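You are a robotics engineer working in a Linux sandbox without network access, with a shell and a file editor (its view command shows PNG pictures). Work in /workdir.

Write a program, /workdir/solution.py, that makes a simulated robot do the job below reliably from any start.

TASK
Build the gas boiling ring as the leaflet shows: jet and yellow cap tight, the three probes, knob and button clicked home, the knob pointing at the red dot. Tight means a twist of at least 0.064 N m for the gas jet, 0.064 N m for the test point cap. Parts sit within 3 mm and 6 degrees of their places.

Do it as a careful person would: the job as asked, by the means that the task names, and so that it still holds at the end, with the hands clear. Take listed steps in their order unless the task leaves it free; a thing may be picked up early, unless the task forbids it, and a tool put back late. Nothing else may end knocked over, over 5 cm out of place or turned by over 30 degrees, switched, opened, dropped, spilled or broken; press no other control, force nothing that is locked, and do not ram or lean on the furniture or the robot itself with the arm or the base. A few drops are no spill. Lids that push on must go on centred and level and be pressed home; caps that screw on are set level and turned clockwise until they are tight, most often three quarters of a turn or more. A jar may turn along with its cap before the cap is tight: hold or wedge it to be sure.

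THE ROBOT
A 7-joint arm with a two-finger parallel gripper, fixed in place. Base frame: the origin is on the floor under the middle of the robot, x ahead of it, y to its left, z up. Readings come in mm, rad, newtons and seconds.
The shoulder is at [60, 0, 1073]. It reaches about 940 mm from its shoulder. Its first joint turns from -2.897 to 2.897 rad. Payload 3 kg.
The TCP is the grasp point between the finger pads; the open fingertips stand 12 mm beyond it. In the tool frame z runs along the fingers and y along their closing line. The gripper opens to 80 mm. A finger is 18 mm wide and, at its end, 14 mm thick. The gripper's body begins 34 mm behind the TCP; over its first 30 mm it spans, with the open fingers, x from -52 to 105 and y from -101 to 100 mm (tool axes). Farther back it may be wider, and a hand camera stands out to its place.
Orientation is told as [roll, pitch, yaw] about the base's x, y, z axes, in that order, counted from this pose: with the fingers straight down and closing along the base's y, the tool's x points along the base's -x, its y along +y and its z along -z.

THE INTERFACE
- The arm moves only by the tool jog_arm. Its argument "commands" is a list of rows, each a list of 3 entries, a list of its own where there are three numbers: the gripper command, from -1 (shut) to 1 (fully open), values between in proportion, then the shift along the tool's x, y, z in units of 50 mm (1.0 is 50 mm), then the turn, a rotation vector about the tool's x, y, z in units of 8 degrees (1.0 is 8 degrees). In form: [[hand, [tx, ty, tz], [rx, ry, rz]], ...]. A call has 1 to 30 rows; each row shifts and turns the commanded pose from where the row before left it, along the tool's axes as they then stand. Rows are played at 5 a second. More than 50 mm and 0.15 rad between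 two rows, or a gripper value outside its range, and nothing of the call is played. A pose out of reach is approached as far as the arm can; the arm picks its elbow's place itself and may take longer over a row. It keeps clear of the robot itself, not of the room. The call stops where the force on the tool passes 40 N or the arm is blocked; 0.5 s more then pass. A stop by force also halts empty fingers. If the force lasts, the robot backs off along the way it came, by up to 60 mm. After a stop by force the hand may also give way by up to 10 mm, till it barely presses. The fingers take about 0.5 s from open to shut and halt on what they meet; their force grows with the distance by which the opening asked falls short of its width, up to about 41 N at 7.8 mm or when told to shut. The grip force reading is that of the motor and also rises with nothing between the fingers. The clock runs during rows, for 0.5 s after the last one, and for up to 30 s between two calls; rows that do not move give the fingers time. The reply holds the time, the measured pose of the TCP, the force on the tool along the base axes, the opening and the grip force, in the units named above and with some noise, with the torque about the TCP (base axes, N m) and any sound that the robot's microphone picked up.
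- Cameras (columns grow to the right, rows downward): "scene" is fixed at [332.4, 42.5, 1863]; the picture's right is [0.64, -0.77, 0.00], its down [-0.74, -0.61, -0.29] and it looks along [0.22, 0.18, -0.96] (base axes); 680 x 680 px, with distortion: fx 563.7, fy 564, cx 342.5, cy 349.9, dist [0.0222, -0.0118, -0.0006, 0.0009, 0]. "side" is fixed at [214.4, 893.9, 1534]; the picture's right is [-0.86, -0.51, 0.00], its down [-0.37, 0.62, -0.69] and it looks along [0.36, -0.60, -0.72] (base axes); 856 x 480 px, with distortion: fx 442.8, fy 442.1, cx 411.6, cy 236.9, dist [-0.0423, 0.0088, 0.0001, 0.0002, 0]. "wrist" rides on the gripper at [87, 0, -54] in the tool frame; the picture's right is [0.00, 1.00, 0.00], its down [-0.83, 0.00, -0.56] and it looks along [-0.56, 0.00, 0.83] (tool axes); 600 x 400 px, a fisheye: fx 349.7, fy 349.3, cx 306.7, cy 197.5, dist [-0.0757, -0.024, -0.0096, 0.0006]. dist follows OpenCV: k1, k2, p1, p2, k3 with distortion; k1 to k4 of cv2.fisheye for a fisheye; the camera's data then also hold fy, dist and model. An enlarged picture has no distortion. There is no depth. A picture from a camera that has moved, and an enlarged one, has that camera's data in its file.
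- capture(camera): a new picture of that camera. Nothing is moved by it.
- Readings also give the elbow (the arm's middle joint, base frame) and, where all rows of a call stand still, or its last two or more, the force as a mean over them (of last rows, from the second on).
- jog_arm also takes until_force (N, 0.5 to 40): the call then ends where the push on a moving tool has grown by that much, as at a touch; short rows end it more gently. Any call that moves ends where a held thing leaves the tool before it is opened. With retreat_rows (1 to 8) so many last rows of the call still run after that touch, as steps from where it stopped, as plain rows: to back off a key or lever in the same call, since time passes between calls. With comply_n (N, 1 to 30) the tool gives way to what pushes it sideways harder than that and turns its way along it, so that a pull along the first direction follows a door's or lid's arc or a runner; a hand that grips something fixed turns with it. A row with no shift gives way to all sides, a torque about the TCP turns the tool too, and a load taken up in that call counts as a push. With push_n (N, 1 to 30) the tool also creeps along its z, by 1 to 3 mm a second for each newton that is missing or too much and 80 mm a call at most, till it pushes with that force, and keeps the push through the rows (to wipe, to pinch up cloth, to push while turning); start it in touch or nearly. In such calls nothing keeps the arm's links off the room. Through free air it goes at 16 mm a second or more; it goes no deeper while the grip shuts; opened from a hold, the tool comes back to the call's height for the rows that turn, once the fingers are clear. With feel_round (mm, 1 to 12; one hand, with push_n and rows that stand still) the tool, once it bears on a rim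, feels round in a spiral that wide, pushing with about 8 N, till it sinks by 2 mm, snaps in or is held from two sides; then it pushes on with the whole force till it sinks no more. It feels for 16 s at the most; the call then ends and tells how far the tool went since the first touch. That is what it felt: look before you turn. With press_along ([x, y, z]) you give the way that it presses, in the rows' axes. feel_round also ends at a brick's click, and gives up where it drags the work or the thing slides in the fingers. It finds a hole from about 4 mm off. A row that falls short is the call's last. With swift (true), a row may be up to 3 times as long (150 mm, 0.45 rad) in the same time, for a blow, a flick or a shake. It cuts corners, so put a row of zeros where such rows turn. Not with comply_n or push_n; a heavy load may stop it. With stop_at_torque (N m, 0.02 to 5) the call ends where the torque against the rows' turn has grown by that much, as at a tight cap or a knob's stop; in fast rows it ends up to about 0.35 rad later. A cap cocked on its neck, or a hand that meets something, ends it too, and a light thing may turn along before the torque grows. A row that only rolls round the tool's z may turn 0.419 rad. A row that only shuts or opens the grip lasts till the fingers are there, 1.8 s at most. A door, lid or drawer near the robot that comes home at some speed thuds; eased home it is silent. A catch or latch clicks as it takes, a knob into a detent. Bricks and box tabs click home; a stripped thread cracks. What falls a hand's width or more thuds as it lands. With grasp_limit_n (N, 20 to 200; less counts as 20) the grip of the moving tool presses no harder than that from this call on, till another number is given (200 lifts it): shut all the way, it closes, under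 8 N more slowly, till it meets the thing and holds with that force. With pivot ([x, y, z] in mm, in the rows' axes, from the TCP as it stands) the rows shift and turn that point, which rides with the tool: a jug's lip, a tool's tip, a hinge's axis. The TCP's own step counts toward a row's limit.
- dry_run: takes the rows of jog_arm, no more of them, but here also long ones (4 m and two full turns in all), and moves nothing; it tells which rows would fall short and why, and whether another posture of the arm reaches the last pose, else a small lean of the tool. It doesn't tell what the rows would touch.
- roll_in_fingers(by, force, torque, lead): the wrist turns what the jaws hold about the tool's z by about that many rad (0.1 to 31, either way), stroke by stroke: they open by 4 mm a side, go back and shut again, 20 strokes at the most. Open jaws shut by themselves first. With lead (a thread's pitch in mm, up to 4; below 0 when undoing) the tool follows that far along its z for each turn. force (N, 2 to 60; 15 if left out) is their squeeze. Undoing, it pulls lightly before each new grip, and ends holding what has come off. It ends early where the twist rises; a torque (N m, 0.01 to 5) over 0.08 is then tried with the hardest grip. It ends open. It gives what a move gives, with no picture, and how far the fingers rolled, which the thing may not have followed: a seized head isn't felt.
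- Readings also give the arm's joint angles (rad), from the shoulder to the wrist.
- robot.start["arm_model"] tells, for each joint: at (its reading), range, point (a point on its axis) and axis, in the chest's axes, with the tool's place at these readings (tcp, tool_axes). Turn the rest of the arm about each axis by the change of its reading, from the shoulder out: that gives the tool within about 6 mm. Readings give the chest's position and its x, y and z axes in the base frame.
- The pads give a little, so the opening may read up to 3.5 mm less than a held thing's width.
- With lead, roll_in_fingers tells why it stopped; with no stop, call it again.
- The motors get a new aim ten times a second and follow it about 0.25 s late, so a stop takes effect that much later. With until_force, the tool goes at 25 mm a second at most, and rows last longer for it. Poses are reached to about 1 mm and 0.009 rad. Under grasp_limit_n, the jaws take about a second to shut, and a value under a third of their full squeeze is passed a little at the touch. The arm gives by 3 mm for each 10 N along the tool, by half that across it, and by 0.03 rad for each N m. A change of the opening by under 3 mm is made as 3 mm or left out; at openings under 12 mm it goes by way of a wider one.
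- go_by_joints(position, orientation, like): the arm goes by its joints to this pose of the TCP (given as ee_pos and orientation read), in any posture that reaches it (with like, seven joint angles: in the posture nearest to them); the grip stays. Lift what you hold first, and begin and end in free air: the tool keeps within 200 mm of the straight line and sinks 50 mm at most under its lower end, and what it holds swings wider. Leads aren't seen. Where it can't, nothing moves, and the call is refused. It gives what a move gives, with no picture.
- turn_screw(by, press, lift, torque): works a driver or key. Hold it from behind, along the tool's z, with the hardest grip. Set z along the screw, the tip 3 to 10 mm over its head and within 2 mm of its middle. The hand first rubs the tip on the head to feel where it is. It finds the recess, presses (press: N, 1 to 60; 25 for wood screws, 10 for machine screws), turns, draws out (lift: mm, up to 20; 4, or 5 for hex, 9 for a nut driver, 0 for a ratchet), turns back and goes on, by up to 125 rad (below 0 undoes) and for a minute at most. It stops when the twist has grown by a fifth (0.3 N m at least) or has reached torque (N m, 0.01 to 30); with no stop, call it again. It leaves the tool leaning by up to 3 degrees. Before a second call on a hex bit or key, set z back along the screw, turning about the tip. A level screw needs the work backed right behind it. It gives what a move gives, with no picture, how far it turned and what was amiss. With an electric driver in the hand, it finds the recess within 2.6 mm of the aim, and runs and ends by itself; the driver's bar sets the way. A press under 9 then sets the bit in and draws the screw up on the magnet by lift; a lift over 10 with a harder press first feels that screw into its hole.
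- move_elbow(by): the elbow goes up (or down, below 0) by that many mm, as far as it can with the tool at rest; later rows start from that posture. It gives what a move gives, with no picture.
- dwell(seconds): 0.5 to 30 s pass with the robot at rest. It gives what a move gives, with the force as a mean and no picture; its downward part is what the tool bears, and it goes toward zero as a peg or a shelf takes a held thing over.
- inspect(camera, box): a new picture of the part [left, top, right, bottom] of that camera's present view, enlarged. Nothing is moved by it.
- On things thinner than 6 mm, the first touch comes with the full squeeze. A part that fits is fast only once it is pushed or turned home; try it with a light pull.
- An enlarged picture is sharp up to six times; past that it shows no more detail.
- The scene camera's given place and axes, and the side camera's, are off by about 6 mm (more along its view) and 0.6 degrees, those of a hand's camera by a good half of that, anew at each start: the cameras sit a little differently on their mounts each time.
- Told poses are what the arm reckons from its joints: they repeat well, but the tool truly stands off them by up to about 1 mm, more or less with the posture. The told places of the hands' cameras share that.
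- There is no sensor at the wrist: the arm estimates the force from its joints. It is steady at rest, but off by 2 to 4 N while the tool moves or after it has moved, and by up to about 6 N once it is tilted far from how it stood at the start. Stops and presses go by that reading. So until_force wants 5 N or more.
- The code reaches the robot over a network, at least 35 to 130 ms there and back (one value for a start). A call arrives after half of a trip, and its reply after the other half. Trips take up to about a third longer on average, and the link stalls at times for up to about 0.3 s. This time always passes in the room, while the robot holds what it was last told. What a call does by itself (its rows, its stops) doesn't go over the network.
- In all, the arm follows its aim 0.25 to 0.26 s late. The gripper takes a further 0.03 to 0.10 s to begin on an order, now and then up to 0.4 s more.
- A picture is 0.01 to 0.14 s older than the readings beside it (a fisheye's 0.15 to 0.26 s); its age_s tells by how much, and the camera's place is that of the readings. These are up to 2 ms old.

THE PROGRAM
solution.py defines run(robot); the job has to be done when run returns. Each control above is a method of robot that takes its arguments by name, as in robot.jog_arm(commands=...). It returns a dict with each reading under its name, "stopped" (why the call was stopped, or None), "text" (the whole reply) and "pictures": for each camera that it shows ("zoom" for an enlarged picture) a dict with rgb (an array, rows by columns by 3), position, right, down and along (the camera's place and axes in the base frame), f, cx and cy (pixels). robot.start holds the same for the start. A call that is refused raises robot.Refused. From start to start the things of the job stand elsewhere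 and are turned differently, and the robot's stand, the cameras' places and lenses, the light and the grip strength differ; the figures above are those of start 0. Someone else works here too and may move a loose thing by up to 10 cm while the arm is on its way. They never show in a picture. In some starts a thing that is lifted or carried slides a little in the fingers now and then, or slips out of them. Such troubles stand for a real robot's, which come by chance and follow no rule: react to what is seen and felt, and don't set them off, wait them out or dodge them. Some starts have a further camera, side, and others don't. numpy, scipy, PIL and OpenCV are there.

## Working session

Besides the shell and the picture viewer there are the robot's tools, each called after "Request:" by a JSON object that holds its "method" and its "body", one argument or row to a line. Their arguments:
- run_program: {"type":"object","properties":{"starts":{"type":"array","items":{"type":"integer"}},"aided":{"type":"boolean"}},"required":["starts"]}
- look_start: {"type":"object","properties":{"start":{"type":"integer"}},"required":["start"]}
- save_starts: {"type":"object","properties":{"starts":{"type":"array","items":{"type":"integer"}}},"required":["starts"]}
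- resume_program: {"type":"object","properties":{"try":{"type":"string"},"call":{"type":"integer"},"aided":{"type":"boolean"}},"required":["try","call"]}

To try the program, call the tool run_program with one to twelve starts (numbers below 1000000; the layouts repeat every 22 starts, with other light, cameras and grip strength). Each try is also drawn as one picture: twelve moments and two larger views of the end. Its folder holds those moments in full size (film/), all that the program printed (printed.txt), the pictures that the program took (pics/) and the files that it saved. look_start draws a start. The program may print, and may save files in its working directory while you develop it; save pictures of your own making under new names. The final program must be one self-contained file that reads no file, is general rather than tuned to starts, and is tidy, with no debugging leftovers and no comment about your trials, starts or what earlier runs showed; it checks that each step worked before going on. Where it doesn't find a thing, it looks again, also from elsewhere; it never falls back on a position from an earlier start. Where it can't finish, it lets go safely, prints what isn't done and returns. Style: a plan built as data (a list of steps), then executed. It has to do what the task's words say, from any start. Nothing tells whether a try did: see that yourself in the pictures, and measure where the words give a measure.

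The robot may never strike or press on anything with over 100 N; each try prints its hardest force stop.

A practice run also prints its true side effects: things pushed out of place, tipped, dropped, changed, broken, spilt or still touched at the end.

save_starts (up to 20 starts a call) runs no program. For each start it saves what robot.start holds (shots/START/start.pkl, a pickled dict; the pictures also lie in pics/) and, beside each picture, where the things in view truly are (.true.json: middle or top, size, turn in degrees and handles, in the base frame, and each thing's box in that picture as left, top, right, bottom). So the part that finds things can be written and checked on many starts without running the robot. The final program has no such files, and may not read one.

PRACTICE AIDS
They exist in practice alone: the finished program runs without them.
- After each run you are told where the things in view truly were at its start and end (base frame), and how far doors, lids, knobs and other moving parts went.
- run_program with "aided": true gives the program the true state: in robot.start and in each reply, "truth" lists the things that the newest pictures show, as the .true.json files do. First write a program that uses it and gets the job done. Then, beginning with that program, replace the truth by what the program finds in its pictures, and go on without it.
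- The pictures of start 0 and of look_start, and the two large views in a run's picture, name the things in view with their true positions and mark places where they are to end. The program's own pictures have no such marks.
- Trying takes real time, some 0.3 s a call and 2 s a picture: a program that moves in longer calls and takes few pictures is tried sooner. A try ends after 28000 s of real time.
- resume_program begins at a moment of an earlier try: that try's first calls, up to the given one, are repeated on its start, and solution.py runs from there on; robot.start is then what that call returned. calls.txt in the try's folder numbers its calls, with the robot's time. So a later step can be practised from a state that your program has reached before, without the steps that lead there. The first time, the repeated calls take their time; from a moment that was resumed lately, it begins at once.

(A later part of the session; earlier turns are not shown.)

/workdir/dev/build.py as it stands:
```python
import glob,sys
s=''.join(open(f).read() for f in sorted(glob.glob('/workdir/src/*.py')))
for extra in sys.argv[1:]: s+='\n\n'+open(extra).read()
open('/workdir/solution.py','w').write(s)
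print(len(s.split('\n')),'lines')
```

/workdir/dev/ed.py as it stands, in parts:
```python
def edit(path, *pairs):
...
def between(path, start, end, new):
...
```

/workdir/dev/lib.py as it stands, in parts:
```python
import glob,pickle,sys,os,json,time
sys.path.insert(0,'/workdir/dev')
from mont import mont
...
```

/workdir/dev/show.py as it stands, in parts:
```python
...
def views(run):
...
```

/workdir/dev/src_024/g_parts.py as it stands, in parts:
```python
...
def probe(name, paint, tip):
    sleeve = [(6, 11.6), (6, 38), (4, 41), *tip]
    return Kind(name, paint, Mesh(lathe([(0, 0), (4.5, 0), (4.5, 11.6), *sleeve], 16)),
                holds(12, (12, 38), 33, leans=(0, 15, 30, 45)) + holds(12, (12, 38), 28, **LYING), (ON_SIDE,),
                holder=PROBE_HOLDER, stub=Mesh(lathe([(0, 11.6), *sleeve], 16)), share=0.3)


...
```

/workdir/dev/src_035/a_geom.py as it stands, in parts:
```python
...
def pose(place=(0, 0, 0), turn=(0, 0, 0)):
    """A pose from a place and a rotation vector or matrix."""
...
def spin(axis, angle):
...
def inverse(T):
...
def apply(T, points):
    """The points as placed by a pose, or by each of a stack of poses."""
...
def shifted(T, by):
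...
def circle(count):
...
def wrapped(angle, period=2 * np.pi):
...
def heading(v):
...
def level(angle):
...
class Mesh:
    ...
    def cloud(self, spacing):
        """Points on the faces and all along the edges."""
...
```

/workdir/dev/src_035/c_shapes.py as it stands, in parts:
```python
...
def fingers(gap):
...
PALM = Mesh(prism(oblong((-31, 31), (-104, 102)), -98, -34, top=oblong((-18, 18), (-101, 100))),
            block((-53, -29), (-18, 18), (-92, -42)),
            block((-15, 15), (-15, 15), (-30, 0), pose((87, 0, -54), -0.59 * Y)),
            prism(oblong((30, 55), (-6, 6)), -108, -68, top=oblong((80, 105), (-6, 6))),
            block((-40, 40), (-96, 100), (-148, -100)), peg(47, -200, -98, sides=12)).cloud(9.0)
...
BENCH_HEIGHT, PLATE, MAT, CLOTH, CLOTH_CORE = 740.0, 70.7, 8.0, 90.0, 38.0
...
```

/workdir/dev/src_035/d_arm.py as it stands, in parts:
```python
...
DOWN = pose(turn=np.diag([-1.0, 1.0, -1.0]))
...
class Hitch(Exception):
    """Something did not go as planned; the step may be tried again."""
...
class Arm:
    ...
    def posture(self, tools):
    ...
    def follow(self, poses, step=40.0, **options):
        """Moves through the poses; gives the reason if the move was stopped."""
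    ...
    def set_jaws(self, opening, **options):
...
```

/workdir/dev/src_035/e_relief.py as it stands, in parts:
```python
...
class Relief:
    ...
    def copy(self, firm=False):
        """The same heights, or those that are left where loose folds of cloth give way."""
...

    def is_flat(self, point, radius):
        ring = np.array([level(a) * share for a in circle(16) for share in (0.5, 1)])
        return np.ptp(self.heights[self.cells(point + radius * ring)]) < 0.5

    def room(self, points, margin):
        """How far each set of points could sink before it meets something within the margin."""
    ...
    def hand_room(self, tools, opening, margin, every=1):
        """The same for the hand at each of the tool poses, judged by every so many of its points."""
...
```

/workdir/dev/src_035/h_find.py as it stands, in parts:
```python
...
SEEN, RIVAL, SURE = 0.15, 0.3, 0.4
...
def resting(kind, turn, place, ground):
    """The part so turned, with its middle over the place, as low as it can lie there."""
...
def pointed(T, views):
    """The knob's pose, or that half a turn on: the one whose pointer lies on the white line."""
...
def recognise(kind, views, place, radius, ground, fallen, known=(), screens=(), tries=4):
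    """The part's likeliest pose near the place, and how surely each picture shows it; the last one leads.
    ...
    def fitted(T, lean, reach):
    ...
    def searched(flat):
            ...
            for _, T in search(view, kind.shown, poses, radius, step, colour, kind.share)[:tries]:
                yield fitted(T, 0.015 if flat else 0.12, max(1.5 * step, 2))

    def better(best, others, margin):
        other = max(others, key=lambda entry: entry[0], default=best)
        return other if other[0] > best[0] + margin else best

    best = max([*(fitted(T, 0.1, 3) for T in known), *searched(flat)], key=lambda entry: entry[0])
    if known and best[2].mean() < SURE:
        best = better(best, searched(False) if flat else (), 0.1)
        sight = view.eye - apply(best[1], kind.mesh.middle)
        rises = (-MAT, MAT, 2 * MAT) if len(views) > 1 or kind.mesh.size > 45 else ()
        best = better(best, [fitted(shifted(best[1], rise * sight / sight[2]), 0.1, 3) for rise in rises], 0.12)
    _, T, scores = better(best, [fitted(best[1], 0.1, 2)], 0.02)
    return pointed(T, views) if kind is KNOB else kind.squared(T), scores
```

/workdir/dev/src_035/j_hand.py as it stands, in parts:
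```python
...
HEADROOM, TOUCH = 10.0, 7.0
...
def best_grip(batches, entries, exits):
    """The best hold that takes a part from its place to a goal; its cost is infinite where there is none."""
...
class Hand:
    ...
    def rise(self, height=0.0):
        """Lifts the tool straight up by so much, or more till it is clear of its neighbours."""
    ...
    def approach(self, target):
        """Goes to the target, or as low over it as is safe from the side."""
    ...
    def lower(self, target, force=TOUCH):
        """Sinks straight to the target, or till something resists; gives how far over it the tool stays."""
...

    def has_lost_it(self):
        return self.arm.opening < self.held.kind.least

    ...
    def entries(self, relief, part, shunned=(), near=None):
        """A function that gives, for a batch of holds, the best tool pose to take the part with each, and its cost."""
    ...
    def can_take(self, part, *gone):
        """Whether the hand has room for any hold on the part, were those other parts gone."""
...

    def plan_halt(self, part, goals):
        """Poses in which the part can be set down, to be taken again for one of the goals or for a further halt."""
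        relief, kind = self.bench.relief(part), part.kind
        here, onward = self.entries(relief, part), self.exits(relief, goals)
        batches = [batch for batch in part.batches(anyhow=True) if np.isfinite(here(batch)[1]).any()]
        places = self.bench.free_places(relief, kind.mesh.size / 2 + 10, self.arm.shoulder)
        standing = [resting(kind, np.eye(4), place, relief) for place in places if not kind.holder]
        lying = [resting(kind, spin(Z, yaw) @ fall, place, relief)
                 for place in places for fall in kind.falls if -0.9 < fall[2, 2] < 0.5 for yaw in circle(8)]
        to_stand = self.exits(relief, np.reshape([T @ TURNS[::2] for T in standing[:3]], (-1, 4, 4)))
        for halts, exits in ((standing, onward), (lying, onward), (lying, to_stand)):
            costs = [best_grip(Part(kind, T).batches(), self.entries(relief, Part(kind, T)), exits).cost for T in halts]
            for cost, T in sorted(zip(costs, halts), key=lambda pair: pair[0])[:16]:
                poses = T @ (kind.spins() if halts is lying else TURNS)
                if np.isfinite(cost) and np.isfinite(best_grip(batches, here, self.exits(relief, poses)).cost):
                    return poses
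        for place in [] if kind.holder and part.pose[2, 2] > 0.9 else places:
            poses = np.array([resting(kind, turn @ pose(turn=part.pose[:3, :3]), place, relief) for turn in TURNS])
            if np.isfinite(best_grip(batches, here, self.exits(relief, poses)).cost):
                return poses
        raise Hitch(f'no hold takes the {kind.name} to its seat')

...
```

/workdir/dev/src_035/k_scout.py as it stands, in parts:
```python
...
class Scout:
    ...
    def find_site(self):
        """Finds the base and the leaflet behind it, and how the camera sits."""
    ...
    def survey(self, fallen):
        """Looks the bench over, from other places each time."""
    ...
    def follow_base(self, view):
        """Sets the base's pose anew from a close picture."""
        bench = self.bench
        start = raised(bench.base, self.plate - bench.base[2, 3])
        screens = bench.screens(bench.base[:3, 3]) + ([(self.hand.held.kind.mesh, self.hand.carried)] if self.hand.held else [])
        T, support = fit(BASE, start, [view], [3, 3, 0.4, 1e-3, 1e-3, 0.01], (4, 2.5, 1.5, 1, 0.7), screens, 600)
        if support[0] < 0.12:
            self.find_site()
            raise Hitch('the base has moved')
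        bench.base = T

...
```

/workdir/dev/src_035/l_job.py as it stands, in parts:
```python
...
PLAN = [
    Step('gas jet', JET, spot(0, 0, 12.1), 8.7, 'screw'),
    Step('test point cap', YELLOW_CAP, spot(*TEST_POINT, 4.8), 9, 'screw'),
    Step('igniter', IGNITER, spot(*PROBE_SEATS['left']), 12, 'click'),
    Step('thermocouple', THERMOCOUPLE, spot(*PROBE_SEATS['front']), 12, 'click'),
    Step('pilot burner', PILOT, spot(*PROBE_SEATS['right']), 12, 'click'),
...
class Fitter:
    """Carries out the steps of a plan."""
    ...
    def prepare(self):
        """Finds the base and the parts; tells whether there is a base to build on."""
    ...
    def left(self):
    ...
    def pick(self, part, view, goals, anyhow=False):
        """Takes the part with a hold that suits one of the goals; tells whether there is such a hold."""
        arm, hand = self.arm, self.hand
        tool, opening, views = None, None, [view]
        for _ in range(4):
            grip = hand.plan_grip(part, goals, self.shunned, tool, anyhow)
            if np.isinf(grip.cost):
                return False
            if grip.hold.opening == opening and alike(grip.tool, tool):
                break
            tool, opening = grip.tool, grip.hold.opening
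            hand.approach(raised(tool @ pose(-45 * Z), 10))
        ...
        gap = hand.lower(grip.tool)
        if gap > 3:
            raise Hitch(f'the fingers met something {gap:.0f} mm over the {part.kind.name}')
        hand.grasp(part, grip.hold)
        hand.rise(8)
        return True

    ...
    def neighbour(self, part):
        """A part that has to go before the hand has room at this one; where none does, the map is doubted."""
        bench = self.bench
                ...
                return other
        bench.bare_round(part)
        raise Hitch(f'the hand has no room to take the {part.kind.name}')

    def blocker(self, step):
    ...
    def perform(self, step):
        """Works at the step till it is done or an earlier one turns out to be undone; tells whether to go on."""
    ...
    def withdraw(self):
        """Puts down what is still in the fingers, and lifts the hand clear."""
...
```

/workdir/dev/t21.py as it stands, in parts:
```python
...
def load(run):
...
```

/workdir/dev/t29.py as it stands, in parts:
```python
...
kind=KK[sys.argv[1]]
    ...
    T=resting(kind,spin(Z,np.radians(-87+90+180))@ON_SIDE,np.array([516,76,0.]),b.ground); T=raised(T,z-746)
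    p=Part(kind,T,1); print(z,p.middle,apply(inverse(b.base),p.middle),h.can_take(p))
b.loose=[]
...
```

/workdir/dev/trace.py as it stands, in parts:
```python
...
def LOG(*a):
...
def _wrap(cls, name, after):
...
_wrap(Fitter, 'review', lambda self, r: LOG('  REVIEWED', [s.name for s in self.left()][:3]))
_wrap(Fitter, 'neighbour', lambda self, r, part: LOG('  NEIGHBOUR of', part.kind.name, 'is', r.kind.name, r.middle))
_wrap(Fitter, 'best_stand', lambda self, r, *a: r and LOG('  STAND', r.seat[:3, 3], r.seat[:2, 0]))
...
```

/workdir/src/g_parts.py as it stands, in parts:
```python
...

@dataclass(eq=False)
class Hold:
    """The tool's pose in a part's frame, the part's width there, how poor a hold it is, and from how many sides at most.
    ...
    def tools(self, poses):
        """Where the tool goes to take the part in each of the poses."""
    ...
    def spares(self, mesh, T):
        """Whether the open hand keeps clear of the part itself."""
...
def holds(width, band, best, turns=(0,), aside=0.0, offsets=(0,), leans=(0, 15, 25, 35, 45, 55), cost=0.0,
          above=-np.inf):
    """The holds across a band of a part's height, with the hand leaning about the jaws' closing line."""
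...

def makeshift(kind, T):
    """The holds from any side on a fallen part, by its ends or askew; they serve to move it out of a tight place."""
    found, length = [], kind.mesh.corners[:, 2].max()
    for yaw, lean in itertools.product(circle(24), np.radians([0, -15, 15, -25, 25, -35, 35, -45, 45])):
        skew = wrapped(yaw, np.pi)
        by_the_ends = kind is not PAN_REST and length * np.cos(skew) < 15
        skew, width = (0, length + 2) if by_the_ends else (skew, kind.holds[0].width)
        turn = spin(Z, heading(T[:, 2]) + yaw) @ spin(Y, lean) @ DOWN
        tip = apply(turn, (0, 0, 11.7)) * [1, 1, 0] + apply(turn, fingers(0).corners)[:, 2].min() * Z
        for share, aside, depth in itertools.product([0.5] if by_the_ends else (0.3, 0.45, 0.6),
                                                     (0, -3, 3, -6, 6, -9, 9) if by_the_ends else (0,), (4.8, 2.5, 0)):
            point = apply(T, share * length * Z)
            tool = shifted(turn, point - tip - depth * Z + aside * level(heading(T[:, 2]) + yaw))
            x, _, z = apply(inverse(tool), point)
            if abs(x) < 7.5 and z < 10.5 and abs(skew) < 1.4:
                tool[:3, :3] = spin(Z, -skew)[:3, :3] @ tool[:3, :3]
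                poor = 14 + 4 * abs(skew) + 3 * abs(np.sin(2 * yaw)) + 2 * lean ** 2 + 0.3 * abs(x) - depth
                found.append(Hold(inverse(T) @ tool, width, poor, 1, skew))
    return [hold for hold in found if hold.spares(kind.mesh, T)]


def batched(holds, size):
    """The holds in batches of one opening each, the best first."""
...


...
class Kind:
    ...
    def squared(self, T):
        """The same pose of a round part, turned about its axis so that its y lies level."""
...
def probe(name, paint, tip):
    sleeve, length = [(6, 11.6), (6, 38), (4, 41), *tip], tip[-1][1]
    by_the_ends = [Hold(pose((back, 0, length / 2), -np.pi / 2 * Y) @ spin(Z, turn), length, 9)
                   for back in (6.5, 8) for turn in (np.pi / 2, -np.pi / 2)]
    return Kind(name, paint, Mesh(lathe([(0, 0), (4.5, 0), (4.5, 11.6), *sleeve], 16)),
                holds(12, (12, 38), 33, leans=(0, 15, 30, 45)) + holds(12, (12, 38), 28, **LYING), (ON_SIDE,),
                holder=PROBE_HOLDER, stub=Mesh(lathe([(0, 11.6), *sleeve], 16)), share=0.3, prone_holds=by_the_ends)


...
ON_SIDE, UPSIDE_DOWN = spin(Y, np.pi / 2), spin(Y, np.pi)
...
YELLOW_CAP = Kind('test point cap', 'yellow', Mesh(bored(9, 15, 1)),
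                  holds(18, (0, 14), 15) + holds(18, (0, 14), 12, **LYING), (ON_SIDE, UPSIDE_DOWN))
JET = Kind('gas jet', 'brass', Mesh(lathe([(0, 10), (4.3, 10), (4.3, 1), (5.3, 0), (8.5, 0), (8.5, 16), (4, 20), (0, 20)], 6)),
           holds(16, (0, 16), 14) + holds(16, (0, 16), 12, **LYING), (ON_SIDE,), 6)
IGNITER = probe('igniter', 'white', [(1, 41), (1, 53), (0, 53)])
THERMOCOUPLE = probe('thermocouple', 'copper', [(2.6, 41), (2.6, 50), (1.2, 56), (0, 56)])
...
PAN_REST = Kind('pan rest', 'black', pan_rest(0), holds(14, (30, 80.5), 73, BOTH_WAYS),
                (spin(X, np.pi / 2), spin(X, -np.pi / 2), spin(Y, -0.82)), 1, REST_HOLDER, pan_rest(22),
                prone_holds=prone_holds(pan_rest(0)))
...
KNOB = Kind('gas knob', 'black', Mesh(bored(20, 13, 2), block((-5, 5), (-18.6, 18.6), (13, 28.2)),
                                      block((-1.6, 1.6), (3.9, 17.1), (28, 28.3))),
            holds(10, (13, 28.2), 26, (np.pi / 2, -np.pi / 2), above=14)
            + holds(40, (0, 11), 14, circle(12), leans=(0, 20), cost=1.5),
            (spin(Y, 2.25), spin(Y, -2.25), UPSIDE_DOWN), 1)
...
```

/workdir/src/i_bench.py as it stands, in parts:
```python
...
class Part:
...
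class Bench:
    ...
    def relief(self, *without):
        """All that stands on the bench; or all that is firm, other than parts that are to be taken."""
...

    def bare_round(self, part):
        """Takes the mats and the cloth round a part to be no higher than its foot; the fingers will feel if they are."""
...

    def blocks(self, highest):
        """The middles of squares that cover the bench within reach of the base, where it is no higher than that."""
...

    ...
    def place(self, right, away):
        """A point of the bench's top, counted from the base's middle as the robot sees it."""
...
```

```bash
cd /workdir; cat > /tmp/e2.py <<'E'
import sys; sys.path.insert(0,'/workdir/dev')
from ed import *
between('src/g_parts.py','def makeshift(kind, T):','def batched(holds, size):','''def makeshift(kind, T):
    """The holds from any side on a fallen part, by its ends or askew; they serve to move it out of a tight place."""
    found, length, girth = [], kind.mesh.corners[:, 2].max(), kind.holds[0].width
    for yaw, lean in itertools.product(circle(24), np.radians([0, -15, 15, -25, 25, -35, 35, -45, 45])):
        along, skew = heading(T[:, 2]) + yaw, wrapped(yaw, np.pi)
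        turn, width, shares, asides = spin(Z, along) @ spin(Y, lean) @ DOWN, girth, (0.3, 0.45, 0.6), (0,)
        if kind is not PAN_REST and length * np.cos(skew) < min(15, 0.6 * length):
            width = 2 * round((length * abs(np.sin(skew)) + girth * np.cos(skew)) / 2)
            skew, shares, asides = 0, (0.5,), (0, -3, 3, -6, 6, -9, 9)
        tip = apply(turn, 11.7 * Z) * [1, 1, 0] + apply(turn, fingers(0).corners)[:, 2].min() * Z
        for share, aside, depth in itertools.product(shares, asides, (4.8, 2.5, 0)):
            point = apply(T, share * length * Z)
            tool = shifted(turn, point - tip - depth * Z + aside * level(along))
            x, _, z = apply(inverse(tool), point)
            if abs(x) < 7.5 and z < 10.5 and abs(skew) < 1.4:
                tool[:3, :3] = spin(Z, -skew)[:3, :3] @ tool[:3, :3]
                poor = 14 + 4 * abs(skew) + 3 * abs(np.sin(2 * yaw)) + 2 * lean ** 2 + 0.3 * abs(x) - depth
                found.append(Hold(inverse(T) @ tool, width, poor, 1, skew))
    return [hold for hold in found if hold.spares(kind.mesh, T)]


''')
edit('src/g_parts.py',("""    sleeve, length = [(6, 11.6), (6, 38), (4, 41), *tip], tip[-1][1]
    by_the_ends = [Hold(pose((back, 0, length / 2), -np.pi / 2 * Y) @ spin(Z, turn), length, 9)
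                   for back in (6.5, 8) for turn in (np.pi / 2, -np.pi / 2)]
""","""    sleeve = [(6, 11.6), (6, 38), (4, 41), *tip]
"""),(", share=0.3, prone_holds=by_the_ends)",", share=0.3)"))
between('src/i_bench.py','    def bare_round(self, part):','    def blocks(self, highest):','''    def bare_round(self, part, width):
        """Takes the mats and the cloth round a part to end sooner by that width; the fingers will feel if they don't."""
        ground, foot = self.ground, apply(part.pose, part.kind.mesh.corners)[:, 2].min()
        reach = int(part.kind.mesh.size / 2 + 30) // 2
        patch = tuple(slice(at - reach, at + reach + 1) for at in ground.cells(part.middle))
        heights = ground.heights[patch]
        doubted = (ground.soft[patch] | (heights < ground.floor + 2 * MAT)) & (heights > foot)
        pared = ndimage.minimum_filter(np.where(ground.soft[patch], ground.floor, heights), width + 1)
        heights[doubted] = np.maximum(pared, foot)[doubted]

''')
edit('src/l_job.py',("""        bench.bare_round(part)
        raise Hitch(f'the hand has no room to take the {part.kind.name}')
""","""        for width in (2, 2, 4, 8, 16):
            bench.bare_round(part, width)
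            if self.hand.can_take(part, *near[:8]):
                return None
        raise Hitch(f'the hand has no room to take the {part.kind.name}')
"""),('''"""A part that has to go before the hand has room at this one; where none does, the map is doubted."""''',
'''"""A part that has to go before the hand has room at this one; where none helps, the map is doubted."""'''))
edit('src/e_relief.py',("""    def is_flat(self, point, radius):
        ring = np.array([level(a) * share for a in circle(16) for share in (0.5, 1)])
        return np.ptp(self.heights[self.cells(point + radius * ring)]) < 0.5
""","""    def around(self, point, radius):
        """Some cells within the radius of the point."""
        return self.cells(point + radius * np.array([level(a) * share for a in circle(16) for share in (0.5, 1)]))

    def is_flat(self, point, radius):
        return np.ptp(self.heights[self.around(point, radius)]) < 0.5

    def lowest(self, point, radius):
        """The least height at which something could lie within the radius of the point."""
        cells = self.around(point, radius)
        return self.floor if self.soft[cells].any() else float(self.heights[cells].min())
"""))
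edit('src/h_find.py',("""    if known and best[2].mean() < SURE:
        best = better(best, searched(False) if flat else (), 0.1)
        sight = view.eye - apply(best[1], kind.mesh.middle)
        rises = (-MAT, MAT, 2 * MAT) if len(views) > 1 or kind.mesh.size > 45 else ()
        best = better(best, [fitted(shifted(best[1], rise * sight / sight[2]), 0.1, 3) for rise in rises], 0.12)
    _, T, scores = better(best, [fitted(best[1], 0.1, 2)], 0.02)
    return pointed(T, views) if kind is KNOB else kind.squared(T), scores
""","""    if known and best[2].mean() < SURE:
        best = better(best, searched(False) if flat else (), 0.1)
        rises = (-MAT, MAT, 2 * MAT) if len(views) > 1 or kind.mesh.size > 45 else ()
        best = better(best, [fitted(lifted(best[1], rise), 0.1, 3) for rise in rises], 0.12)
    _, T, scores = better(best, [fitted(best[1], 0.1, 2)], 0.02)
    return pointed(T, views) if kind is KNOB else kind.squared(lifted(T, 0)), scores
"""),("""    def better(best, others, margin):
""","""    def lifted(T, rise):
        middle = apply(T, kind.mesh.middle)
        sunk = ground.lowest(middle, 0.5 * kind.mesh.size + 12) - apply(T, kind.mesh.corners)[:, 2].min()
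        return shifted(T, max(rise, sunk - 0.5) * (view.eye - middle) / (view.eye - middle)[2])

    def better(best, others, margin):
"""))
edit('src/k_scout.py',("""            self.find_site()
            raise Hitch('the base has moved')""","""            self.find_site()
            self.survey(False)
            raise Hitch('the base has moved')"""))
edit('dev/trace.py',("_wrap(Fitter, 'neighbour', lambda self, r, part: LOG('  NEIGHBOUR of', part.kind.name, 'is', r.kind.name, r.middle))",
"_wrap(Fitter, 'neighbour', lambda self, r, part: LOG('  NEIGHBOUR of', part.kind.name, 'is', r and r.kind.name, r and r.middle))"))
edit('dev/t29.py',("p=Part(kind,T,1); print(z,p.middle,apply(inverse(b.base),p.middle),h.can_take(p))","p=Part(kind,T,1); print(z,p.middle,apply(inverse(b.base),p.middle),h.can_take(p)); H=b.ground.heights.copy(); b.bare_round(p,2); print(h.can_take(p),h.can_take(p,*b.loose)); b.ground.heights=H"))
E
python /tmp/e2.py; time python dev/t29.py thermocouple | head -12; python dev/t29.py 'pan rest'; python dev/t29.py 'spark button'
```

```text
746 [516.  76. 745.] [156.55 -53.67 -64.5 ] False
745 [516.  76. 744.] [156.55 -53.67 -65.5 ] False
744 [516.  76. 743.] [156.55 -53.67 -66.5 ] False
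743 [516.  76. 742.] [156.55 -53.67 -67.5 ] False
fall [1. 0. 0.]
x+ 7 ------------
x+ 10 11---------1
x+ 15 11---------1
x+ 22 111-------11
x+ 30 1----------1
x+ 40 ------------
x+ 55 111111111111
fall [ 0. -1.  0.]
x+ 7 ------------
x+ 10 ------------
x+ 15 ------------
x+ 22 ------------
x+ 30 ------------
x+ 40 ------------
x+ 55 -----------1
x+ 70 ---------111
x+ 90 -----------1
front 7 ------------
front 12 ------------
front 20 ------------
front 30 ------------
front 45 1-----1-----
front 70 111111111111
fall [0. 1. 0.]
x+ 7 ------------
x+ 10 ------------
x+ 15 ------------
x+ 22 ------------
x+ 30 ------------
x+ 40 ------------
x+ 55 -----111----
x+ 70 ---111111111
x+ 90 -----111111-
front 7 ------------
front 12 ------------
front 20 ------------
front 30 ------------
front 45 1-----1-----
front 70 111111111111
fall [-0.73  0.    0.68]
x+ 7 ------------
x+ 10 0-----------
x+ 15 0-----------
x+ 22 0-----------
x+ 30 0-----------
x+ 40 ------------
x+ 55 ------------
x+ 70 ------------
x+ 90 ---11111-11-
front 7 ------------
front 12 0-----------
front 20 0-----------
front 30 01---------1
front 45 111-------11
front 70 111111111111
fall [1. 0. 0.]
x+ 7 ------------
x+ 10 1-----11----
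x+ 15 111111111111
x+ 22 111111111111
x+ 30 111111111111
x+ 40 ------------
x+ 55 111111111111
x+ 70 111111111111
x+ 90 111111111111
front 7 ------------
front 12 1---1111--11
front 20 111111111111
front 30 111111111111
front 45 111111111111
front 70 111111111111
fall [ 0.  0. -1.]
x+ 7 -
x+ 10 1
x+ 15 1
x+ 22 1
x+ 30 1
x+ 40 -
x+ 55 1
x+ 70 1
x+ 90 1
front 7 -
front 12 1
front 20 1
front 30 1
front 45 1
front 70 1
fall [0. 0. 1.]
x+ 7 -
x+ 10 1
x+ 15 1
x+ 22 1
x+ 30 1
x+ 40 -
x+ 55 1
x+ 70 1
x+ 90 1
front 7 -
front 12 0
front 20 1
front 30 1
front 45 1
front 70 1  File "/tmp/e2.py", line 53
    ""","""    def around(self, point, radius):
        ^^^^^^^^^^^^^^^^^^^^^^^^^^^^^^^^^^^^^^^
SyntaxError: invalid syntax. Perhaps you forgot a comma?
Traceback (most recent call last):
  File "/workdir/dev/t29.py", line 22, in <module>
    print(side,d,out,flush=True)
    ~~~~~^^^^^^^^^^^^^^^^^^^^^^^
BrokenPipeError: [Errno 32] Broken pipe
Exception ignored on flushing sys.stdout:
BrokenPipeError: [Errno 32] Broken pipe

real	0m12.313s
user	0m17.219s
sys	0m0.385s
```

```bash
cd /workdir; python - <<'E'
s=open('/tmp/e2.py').read()
s=s.replace('''""","""    def around(self, point, radius):''','''""",\'\'\'    def around(self, point, radius):''')
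s=s.replace('''float(self.heights[cells].min())
"""))''','''float(self.heights[cells].min())
\'\'\'))''')
open('/tmp/e2.py','w').write(s)
E
python /tmp/e2.py; time python dev/t29.py thermocouple 2>&1| tr '\n' ';'; python dev/t29.py 'spark button' | tr '\n' ';'; for k in 'gas knob' 'burner body' 'knob bezel' 'burner cap' 'flame ring'; do echo; echo $k;  python dev/t29.py "$k" | grep -vE -- '-+$' | tr '\n' ';'; done
```

```text
746 [516.  76. 745.] [156.55 -53.67 -64.5 ] False;False False;745 [516.  76. 744.] [156.55 -53.67 -65.5 ] False;False False;744 [516.  76. 743.] [156.55 -53.67 -66.5 ] False;False False;743 [516.  76. 742.] [156.55 -53.67 -67.5 ] False;False False;fall [1. 0. 0.];x+ 7 ------------;x+ 10 11---------1;x+ 15 11---------1;x+ 22 111-------11;x+ 30 1----------1;x+ 40 ------------;x+ 55 111111111111;x+ 70 1111111111--;x+ 90 --111111111-;front 7 ------------;front 12 11---------1;front 20 111-------11;front 30 111111-11111;front 45 111111111111;front 70 111111111111;fall [1. 0. 0.];x+ 7 ------------;x+ 10 1-----11----;x+ 15 111111111111;x+ 22 111111111111;x+ 30 111111111111;x+ 40 ------------;x+ 55 111111111111;x+ 70 111111111111;x+ 90 111111111111;front 7 ------------;front 12 1---1111--11;front 20 111111111111;front 30 111111111111;front 45 111111111111;front 70 111111111111;fall [ 0.  0. -1.];x+ 7 -;x+ 10 1;x+ 15 1;x+ 22 1;x+ 30 1;x+ 40 -;x+ 55 1;x+ 70 1;x+ 90 1;front 7 -;front 12 1;front 20 1;front 30 1;front 45 1;front 70 1;fall [0. 0. 1.];x+ 7 -;x+ 10 1;x+ 15 1;x+ 22 1;x+ 30 1;x+ 40 -;x+ 55 1;x+ 70 1;x+ 90 1;front 7 -;front 12 0;front 20 1;front 30 1;front 45 1;front 70 1;
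gas knob
fall [ 0.78  0.   -0.63];x+ 70 000000000000;front 30 000000000000;front 45 000000000000;front 70 000000000000;fall [-0.78  0.   -0.63];x+ 70 000000000000;x+ 90 --0000000000;front 30 000000000000;front 45 000000000000;front 70 000000000000;fall [ 0.  0. -1.];x+ 22 000000000000;x+ 55 000000000000;x+ 70 000000000000;x+ 90 000000000000;front 30 000000000000;front 45 000000000000;front 70 000000000000;fall [0. 0. 1.];x+ 22 101010101010;x+ 55 111111111111;x+ 70 111111111111;x+ 90 111111111111;front 30 101010101011;front 45 111111111111;front 70 111111111111;
burner body
fall [0.97 0.   0.24];x+ 90 -----1111-11;front 45 000000000000;front 70 000000000000;fall [ 0.  0. -1.];x+ 55 0;front 45 0;front 70 0;fall [0. 0. 1.];x+ 55 1;x+ 70 1;x+ 90 1;front 45 1;front 70 1;
knob bezel
fall [ 0.  0. -1.];x+ 55 0;x+ 70 0;front 45 0;front 70 0;fall [0. 0. 1.];x+ 55 1;front 45 1;front 70 1;
burner cap
fall [ 0.  0. -1.];x+ 55 0;front 45 0;front 70 0;fall [0. 0. 1.];x+ 55 1;front 45 1;front 70 1;
flame ring
fall [ 0.  0. -1.];x+ 55 0;front 45 0;front 70 0;fall [0. 0. 1.];x+ 55 1;front 45 1;front 70 1;
real	0m27.265s
user	0m39.180s
sys	0m0.828s
```

```bash
cd /workdir; for d in runs/*; do [ -f $d/trace.txt ] && grep -B12 "HITCH.*left the tool" $d/trace.txt | grep -E "refine|HITCH" | awk -v d=$d '/refine/{k=$3" "$4} /HITCH/{print d,k,$1}'; done; cat > /tmp/t.py <<'E'
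from t21 import *
F=load('runs/035_start10'); b=F.bench; h=F.hand
kind=THERMOCOUPLE
T=resting(kind,spin(Z,np.radians(183))@ON_SIDE,np.array([516,76,0.]),b.ground)
p=Part(kind,T,1); b.loose=[q for q in b.loose if q.kind not in (THERMOCOUPLE,IGNITER,JET,YELLOW_CAP)]
print(b.ground.floor,[b.ground.heights[b.ground.cells(np.array([516,y,0.]))] for y in range(60,120,2)])
for w in (2,2,4,8,16):
    b.bare_round(p,w); print(w,h.can_take(p),h.can_take(p,*b.loose))
E
cp /tmp/t.py dev/t30.py; python dev/t30.py
```

```text
runs/024_start19 pan rest [438]
runs/024_start8 burner body [392]
runs/024_start8 flame ring [441]
runs/024_start8 pan rest [602]
runs/024_start8 knob bezel [671]
runs/029_start0 pan rest [437]
runs/029_start0 gas knob [509]
runs/035_start10 thermocouple True [173]
runs/035_start10 thermocouple True [250]
738.9937877116406 [np.float32(747.0), np.float32(747.0), np.float32(747.0), np.float32(747.0), np.float32(747.0), np.float32(747.0), np.float32(739.0), np.float32(739.0), np.float32(739.0), np.float32(739.0), np.float32(739.0), np.float32(739.0), np.float32(739.0), np.float32(739.0), np.float32(739.0), np.float32(739.0), np.float32(739.0), np.float32(739.0), np.float32(739.0), np.float32(739.0), np.float32(739.0), np.float32(739.0), np.float32(739.0), np.float32(739.0), np.float32(739.0), np.float32(739.0), np.float32(809.5), np.float32(809.5), np.float32(809.5), np.float32(809.5)]
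2 False False
2 False False
4 False True
8 False True
16 False True
```

```bash
cd /workdir; cat >> dev/t30.py <<'E'
F=load('runs/035_start10'); b=F.bench; h=F.hand
b.loose=[]
for y in range(110,58,-2): print(y,''.join('#' if (v:=b.ground.heights[b.ground.cells(np.array([x,y,0.]))])>800 else 'o' if v>745 else '.' for x in range(460,580,2)))
R=b.relief(p); out=[]
for hold in makeshift(kind,p.pose):
    if hold.width>40:
        t=hold.tools(p.pose[None]); P=h.arm.posture(t)
        x,_,z=apply(inverse(t[0]),p.middle)
        out.append((R.room(apply(t,fingers(round(hold.opening)).cloud(3.)),2)[0],R.room(apply(t,fingers(round(hold.opening)).cloud(3.)),0)[0],R.room(apply(t,PALM),4)[0],P.strain[0],x,z,*t[0,:3,0]))
for o in sorted(out,key=lambda o:-min(o[1],o[2]))[:20]: print(np.array(o))
E
python dev/t30.py | tail -46
```

```text
110 ...............................................#############
108 ............................................................
106 ............................................................
104 ............................................................
102 ............................................................
100 ............................................................
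98 ............................................................
96 ............................................................
94 ............................................................
92 ............................................................
90 ............................................................
88 ............................................................
86 ............................................................
84 ............................................................
82 ............................................................
80 ............................................................
78 ............................................................
76 ............................................................
74 ooo.........................................................
72 ooooooooooooooooo...........................................
70 ooooooooooooooooooooooooooooooo.............................
68 ooooooooooooooooooooooooooooooooooooooooooooo...............
66 ooooooooooooooooooooooooooooooooooooooooooooooooooooooooooo.
64 oooooooooooooooooooooooooooooooooooooooooooooooooooooooooooo
62 oooooooooooooooooooooooooooooooooooooooooooooooooooooooooooo
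60 oooooooooooooooooooooooooooooooooooooooooooooooooooooooooooo
[-4.5  -3.98 -2.09  0.02  5.51  9.08  0.05 -0.96 -0.26]
[-6.49 -4.22  3.42  0.05  7.09  5.61  0.05 -0.91 -0.42]
[-4.5  -4.31  6.22  0.04  5.35  8.97  0.05 -0.91 -0.42]
[-4.5  -4.32  3.28  0.04 -5.35  8.97 -0.05  0.91  0.42]
[-4.5  -4.5  15.54  0.08 -2.61  9.86  0.2   0.94  0.26]
[-4.5  -4.5  15.54  0.08 -5.51  9.08  0.2   0.94  0.26]
[-4.5  -4.5  20.    0.27 -2.63 10.23  0.19  0.89  0.42]
[-4.5  -4.5  20.01  0.27 -5.35  8.97  0.19  0.89  0.42]
[-4.5  -4.5  12.5   0.46 -5.44  9.    0.17  0.8   0.57]
[-4.5  -4.5   0.8   0.55 -5.87  9.09  0.15  0.69  0.71]
[-4.5  -4.5   3.28  0.04 -2.63 10.23 -0.05  0.91  0.42]
[-4.5  -4.5  12.5   0.1  -5.44  9.   -0.04  0.82  0.57]
[-4.5  -4.5   0.8   0.14 -5.87  9.09 -0.04  0.71  0.71]
[-4.5  -4.5  12.5   0.   -5.44  9.   -0.25  0.78  0.57]
[-4.5  -4.5   0.8   0.   -5.87  9.09 -0.22  0.67  0.71]
[-4.5  -4.5  -2.09  0.08  2.61  9.86 -0.2  -0.94 -0.26]
[-4.5  -4.5  -3.26  0.08  5.51  9.08 -0.2  -0.94 -0.26]
[-4.5  -4.5   6.35  0.27  2.63 10.23 -0.19 -0.89 -0.42]
[-4.5  -4.5   6.35  0.27  5.35  8.97 -0.19 -0.89 -0.42]
[-4.5  -4.5  -2.09  0.02  2.61  9.86  0.05 -0.96 -0.26]
```

```bash
cd /workdir; cat > dev/t30.py <<'E'
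from t21 import *
from show import views
F=load('runs/035_start10'); b=F.bench; h=F.hand
kind=THERMOCOUPLE
for n,tag,v,solids in views('runs/035_start10'):
    if n in (208,211,214,219,222,258,262,302) and tag=='refine':
        T=solids[0][1]; T2,s=recognise(kind,[v],apply(T,kind.mesh.middle),20,b.ground,(False,True),[T]); print(n,apply(T,kind.mesh.middle),apply(T2,kind.mesh.middle),T2[:3,2],s)
        if n==258: P=T2
p=Part(kind,P,1); b.loose=[q for q in b.loose if q.kind not in (THERMOCOUPLE,IGNITER,JET,YELLOW_CAP)]
for w in (0,2,2,4,8,16):
    b.bare_round(p,w); print(w,h.can_take(p),h.can_take(p,*b.loose))
E
python dev/t30.py
```

```text
208 [ 464.16 -140.3   752.79] [ 463.97 -140.15  753.18] [ 0.01 -1.   -0.07] [0.3]
211 [ 463.95 -139.3   753.19] [ 463.92 -139.33  752.87] [-0.01 -1.    0.02] [0.33]
214 [ 463.93 -138.76  748.17] [ 464.04 -139.57  753.12] [-0.   -1.   -0.06] [0.46]
219 [ 465.35 -142.19  747.43] [ 464.31 -140.41  752.59] [-0.01 -1.   -0.01] [0.33]
222 [ 463.81 -138.71  749.74] [ 463.86 -139.24  752.63] [-0.01 -1.   -0.01] [0.42]
258 [517.67  77.12 744.15] [517.35  76.72 744.99] [-1.   -0.08  0.03] [0.41]
262 [518.26  77.51 743.69] [517.7   76.97 744.84] [-1.   -0.08  0.02] [0.41]
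302 [519.35  78.2  741.86] [517.54  77.05 744.64] [-1.   -0.07 -0.01] [0.43]
0 False False
2 False False
2 False False
4 True True
8 True True
16 True True
```

```bash
cd /workdir; cat > /tmp/e3.py <<'E'
import sys; sys.path.insert(0,'/workdir/dev')
from ed import *
edit('src/g_parts.py',("""    for yaw, lean in itertools.product(circle(24), np.radians([0, -15, 15, -25, 25, -35, 35, -45, 45])):
""","""    for yaw, lean in itertools.product(circle(24), LEANS):
"""),("""@dataclass(eq=False)
class Hold:""","""LEANS = np.radians([0, -15, 15, -25, 25, -35, 35, -45, 45])


@dataclass(eq=False)
class Hold:"""))
edit('src/j_hand.py',("""    def has_lost_it(self):
""",'''    def nudge(self, part):
        """Pushes the part to where there is more room for the hand; tells whether there is a way to."""
        _, start, stroke, shift = min(self.plan_nudges(part), key=lambda nudge: nudge[0], default=[None] * 4)
        if start is not None:
            self.rise(20)
            self.arm.set_jaws(0)
            self.approach(start)
            self.lower(start)
            self.arm.follow([shifted(self.arm.tool, stroke)], 2.0, until_force=2 * TOUCH)
            part.pose = shifted(part.pose, shift)
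            self.rise(20)
            self.arm.set_jaws(50)
        return start is not None

    def has_lost_it(self):
'''),("""    def plan_halt(self, part, goals):
""",'''    def plan_nudges(self, part):
        """The pushes with shut fingers after which the part can be taken: cost, first tool pose, stroke, part's shift."""
        relief, crowded, batches = self.bench.relief(part), self.bench.relief(), part.batches(anyhow=True)
        cloud = apply(part.pose, part.kind.mesh.cloud(3.0))
        turns = np.array([spin(Z, yaw) @ spin(Y, lean) @ DOWN @ pose(-11.7 * Z) for yaw in circle(24) for lean in LEANS])
        for way, far in itertools.product(map(level, circle(12)), (10, 20, 30)):
            rooms = [relief.room(cloud + step * way, 0) for step in range(4, far + 1, 2)]
            if min(rooms) < -2 or max(rooms) > MAT + 2:
                continue
            behind = cloud[np.abs((cloud - part.middle) @ np.cross(way, Z)) < 12]
            starts = shifted(turns, part.middle + way * (np.min((behind - part.middle) @ way) - 17))
            stroke = (far + 7) * way
            room = np.min([crowded.hand_room(starts, 0, 2, 2)]
                          + [relief.hand_room(shifted(starts, share * stroke), 0, 2, 2) for share in (0.3, 0.7, 1)], axis=0)
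            starts[:, 2, 3] += 1.5 - room
            bite = behind[:, 2].max() - apply(starts, fingers(0).corners)[..., 2].min(axis=1)
            costs = np.where(bite > 2, self.costs(relief, starts, 0, 1) + 6 / np.maximum(bite, 1), np.inf)
            if np.isfinite(costs.min()):
                after = best_grip(batches, self.entries(relief, Part(part.kind, shifted(part.pose, far * way))), lambda batch: 0).cost
                if np.isfinite(after):
                    yield costs.min() + after + far / 20, starts[np.argmin(costs)], stroke, far * way

    def plan_halt(self, part, goals):
'''))
edit('src/l_job.py',("""        for width in (2, 2, 4, 8, 16):
""","""        if self.hand.nudge(part):
            return None
        for width in (2, 2, 4, 8, 16):
"""),("where none helps, the map is doubted.","where none helps, room is made otherwise."),
("""        if gap > 3:
            raise Hitch(f'the fingers met""","""        if gap > 3:
            if len(self.shunned) > 2:
                hand.nudge(part)
            raise Hitch(f'the fingers met"""))
E
python /tmp/e3.py; cat >> dev/t30.py <<'E'
F=load('runs/035_start10'); b=F.bench; h=F.hand;b.loose=[q for q in b.loose if q.kind not in (THERMOCOUPLE,IGNITER,JET,YELLOW_CAP)]+[p]
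t=time.time()
for c,s,st,sh in sorted(h.plan_nudges(p),key=lambda n:n[0]): print(f'{c:.1f}',s[:3,3],s[:3,0],s[:3,2],st,sh)
print(time.time()-t)
E
python dev/t30.py | tail -n +15
```

```text
18.7 [518.13  49.98 761.2 ] [ 0.25 -0.93 -0.26] [-0.07  0.25 -0.97] [ 0. 17.  0.] [ 0. 10.  0.]
1.2707395553588867
```

```bash
cd /workdir; ls dev/*.py | tr '\n' ' '; cat > dev/res.py <<'E'
# resume: the first DONE steps count as fitted, and only UPTO steps are done
def _run(robot):
    robot.start = {**robot.start, **robot.dwell(seconds=0.5), 'pictures': robot.capture(camera='wrist')['pictures']}
    fitter = Fitter(robot, PLAN)
    fitter.bench.fitted = {s: s.seat for s in PLAN[:DONE]}
    built = fitter.bench.built
    fitter.bench.built = lambda: built() if fitter.bench.base is not None else []
    if fitter.prepare():
        while fitter.left() and PLAN.index(fitter.left()[0]) < UPTO and fitter.perform(fitter.left()[0]): pass
        fitter.withdraw()
    print('left', [s.name for s in fitter.left()])
E
echo "DONE, UPTO = 3, 5" > dev/p.py; python dev/build.py dev/trace.py dev/res.py dev/p.py
```

```text
dev/build.py dev/collect.py dev/colours.py dev/crop.py dev/e1.py dev/e2.py dev/e3.py dev/e4.py dev/e5.py dev/e6.py dev/e7.py dev/e8.py dev/ed.py dev/first.py dev/fitbase.py dev/fitfing.py dev/fithand.py dev/fitparts.py dev/gauges.py dev/ground.py dev/lib.py dev/mont.py dev/near.py dev/pfit.py dev/show.py dev/showlog.py dev/t1.py dev/t10.py dev/t11.py dev/t12.py dev/t13.py dev/t14.py dev/t15.py dev/t16.py dev/t17.py dev/t18.py dev/t19.py dev/t2.py dev/t20.py dev/t21.py dev/t22.py dev/t23.py dev/t24.py dev/t25.py dev/t26.py dev/t27.py dev/t28.py dev/t29.py dev/t3.py dev/t30.py dev/t4.py dev/t5.py dev/t6.py dev/t7.py dev/t8.py dev/t9.py dev/trace.py dev/x0.py dev/x1.py 2342 lines
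```

Request:
{"method": "resume_program", "body": {
  "try": "runs/035_start10",
  "call": 252,
  "aided": true
}}

```text
start 10: the program ran to its end; ended at 1607 s after 329 calls; force stops 0; side effects: none; picture: runs/036_start10/film.png
truly, at the start (base frame, mm): gas boiling ring middle [560.0, 230.0, 788.0], turned -92.0 degrees; spill ring middle [597.0, 545.0, 757.0], turned -90.0 degrees; burner body middle [497.0, 773.0, 762.0], turned 17.0 degrees; flame ring middle [424.0, 533.0, 757.0], turned 50.0 degrees; burner cap middle [416.0, 408.0, 754.0], turned -158.0 degrees; pan rest middle [668.0, 17.0, 787.0], turned -4.0 degrees; pan rest middle [664.0, -42.0, 787.0], turned -4.0 degrees; pan rest middle [659.0, -102.0, 787.0], turned -4.0 degrees; pan rest middle [655.0, -162.0, 787.0], turned -4.0 degrees; knob bezel middle [461.0, 40.0, 752.0], turned -13.0 degrees; gas jet middle [536.0, -165.0, 755.0], turned 84.0 degrees; igniter middle [566.0, -35.0, 774.0], turned -94.0 degrees; thermocouple middle [561.0, -90.0, 776.0], turned -94.0 degrees; pilot burner middle [570.0, 20.0, 773.0], turned -94.0 degrees; gas knob middle [398.0, -35.0, 758.0], turned 95.0 degrees; spark button middle [505.0, -111.0, 756.0], turned -94.0 degrees
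truly, at the end (base frame, mm): gas boiling ring middle [560.0, 231.0, 788.0], turned -93.0 degrees; spill ring middle [597.0, 545.0, 757.0], turned -90.0 degrees; burner body middle [497.0, 773.0, 762.0], turned 17.0 degrees; flame ring middle [424.0, 533.0, 757.0], turned 50.0 degrees; burner cap middle [416.0, 408.0, 754.0], turned -158.0 degrees; pan rest middle [670.0, 21.0, 787.0], turned -5.0 degrees; pan rest middle [665.0, -39.0, 787.0], turned -5.0 degrees; pan rest middle [659.0, -99.0, 787.0], turned -5.0 degrees; pan rest middle [653.0, -158.0, 787.0], turned -5.0 degrees; knob bezel middle [463.0, 47.0, 752.0], turned -14.0 degrees; gas jet middle [575.0, 230.0, 832.0], turned 157.0 degrees; igniter middle [577.0, 274.0, 837.0], turned 178.0 degrees; thermocouple middle [502.0, 123.0, 746.0], turned 171.0 degrees; pilot burner middle [572.0, 186.0, 835.0], turned 3.0 degrees; gas knob middle [369.0, 33.0, 754.0], turned 128.0 degrees; spark button middle [504.0, -104.0, 756.0], turned -95.0 degrees
thermocouple: the fingers met something 8 mm over the thermocouple
thermocouple: the fingers met something 4 mm over the thermocouple
thermocouple: the fingers met something 6 mm over the thermocouple
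thermocouple: the fingers shut on 0.0 mm, not on the thermocouple
thermocouple: the hand has no room to take the thermocouple
thermocouple: the hand has no room to take the thermocouple
thermocouple: the hand has no room to take the thermocouple
thermocouple: the hand has no room to take the thermocouple
thermocouple: the hand has no room to take the thermocouple
thermocouple: the hand has no room to take the thermocouple
thermocouple: the hand has no room to take the thermocouple
thermocouple: the hand has no room to take the thermocouple
thermocouple: the arm was stopped: stopped in row 4: the held thing left the tool; the commanded pose is now the measured one
thermocouple: the thermocouple is not to be seen
thermocouple: the thermocouple is no longer where it was seen
left ['thermocouple', 'spill ring', 'burner body', 'flame ring', 'burner cap', 'pan rest 1', 'pan rest 2', 'pan rest 3', 'pan rest 4', 'knob bezel', 'gas knob', 'spark button']
```

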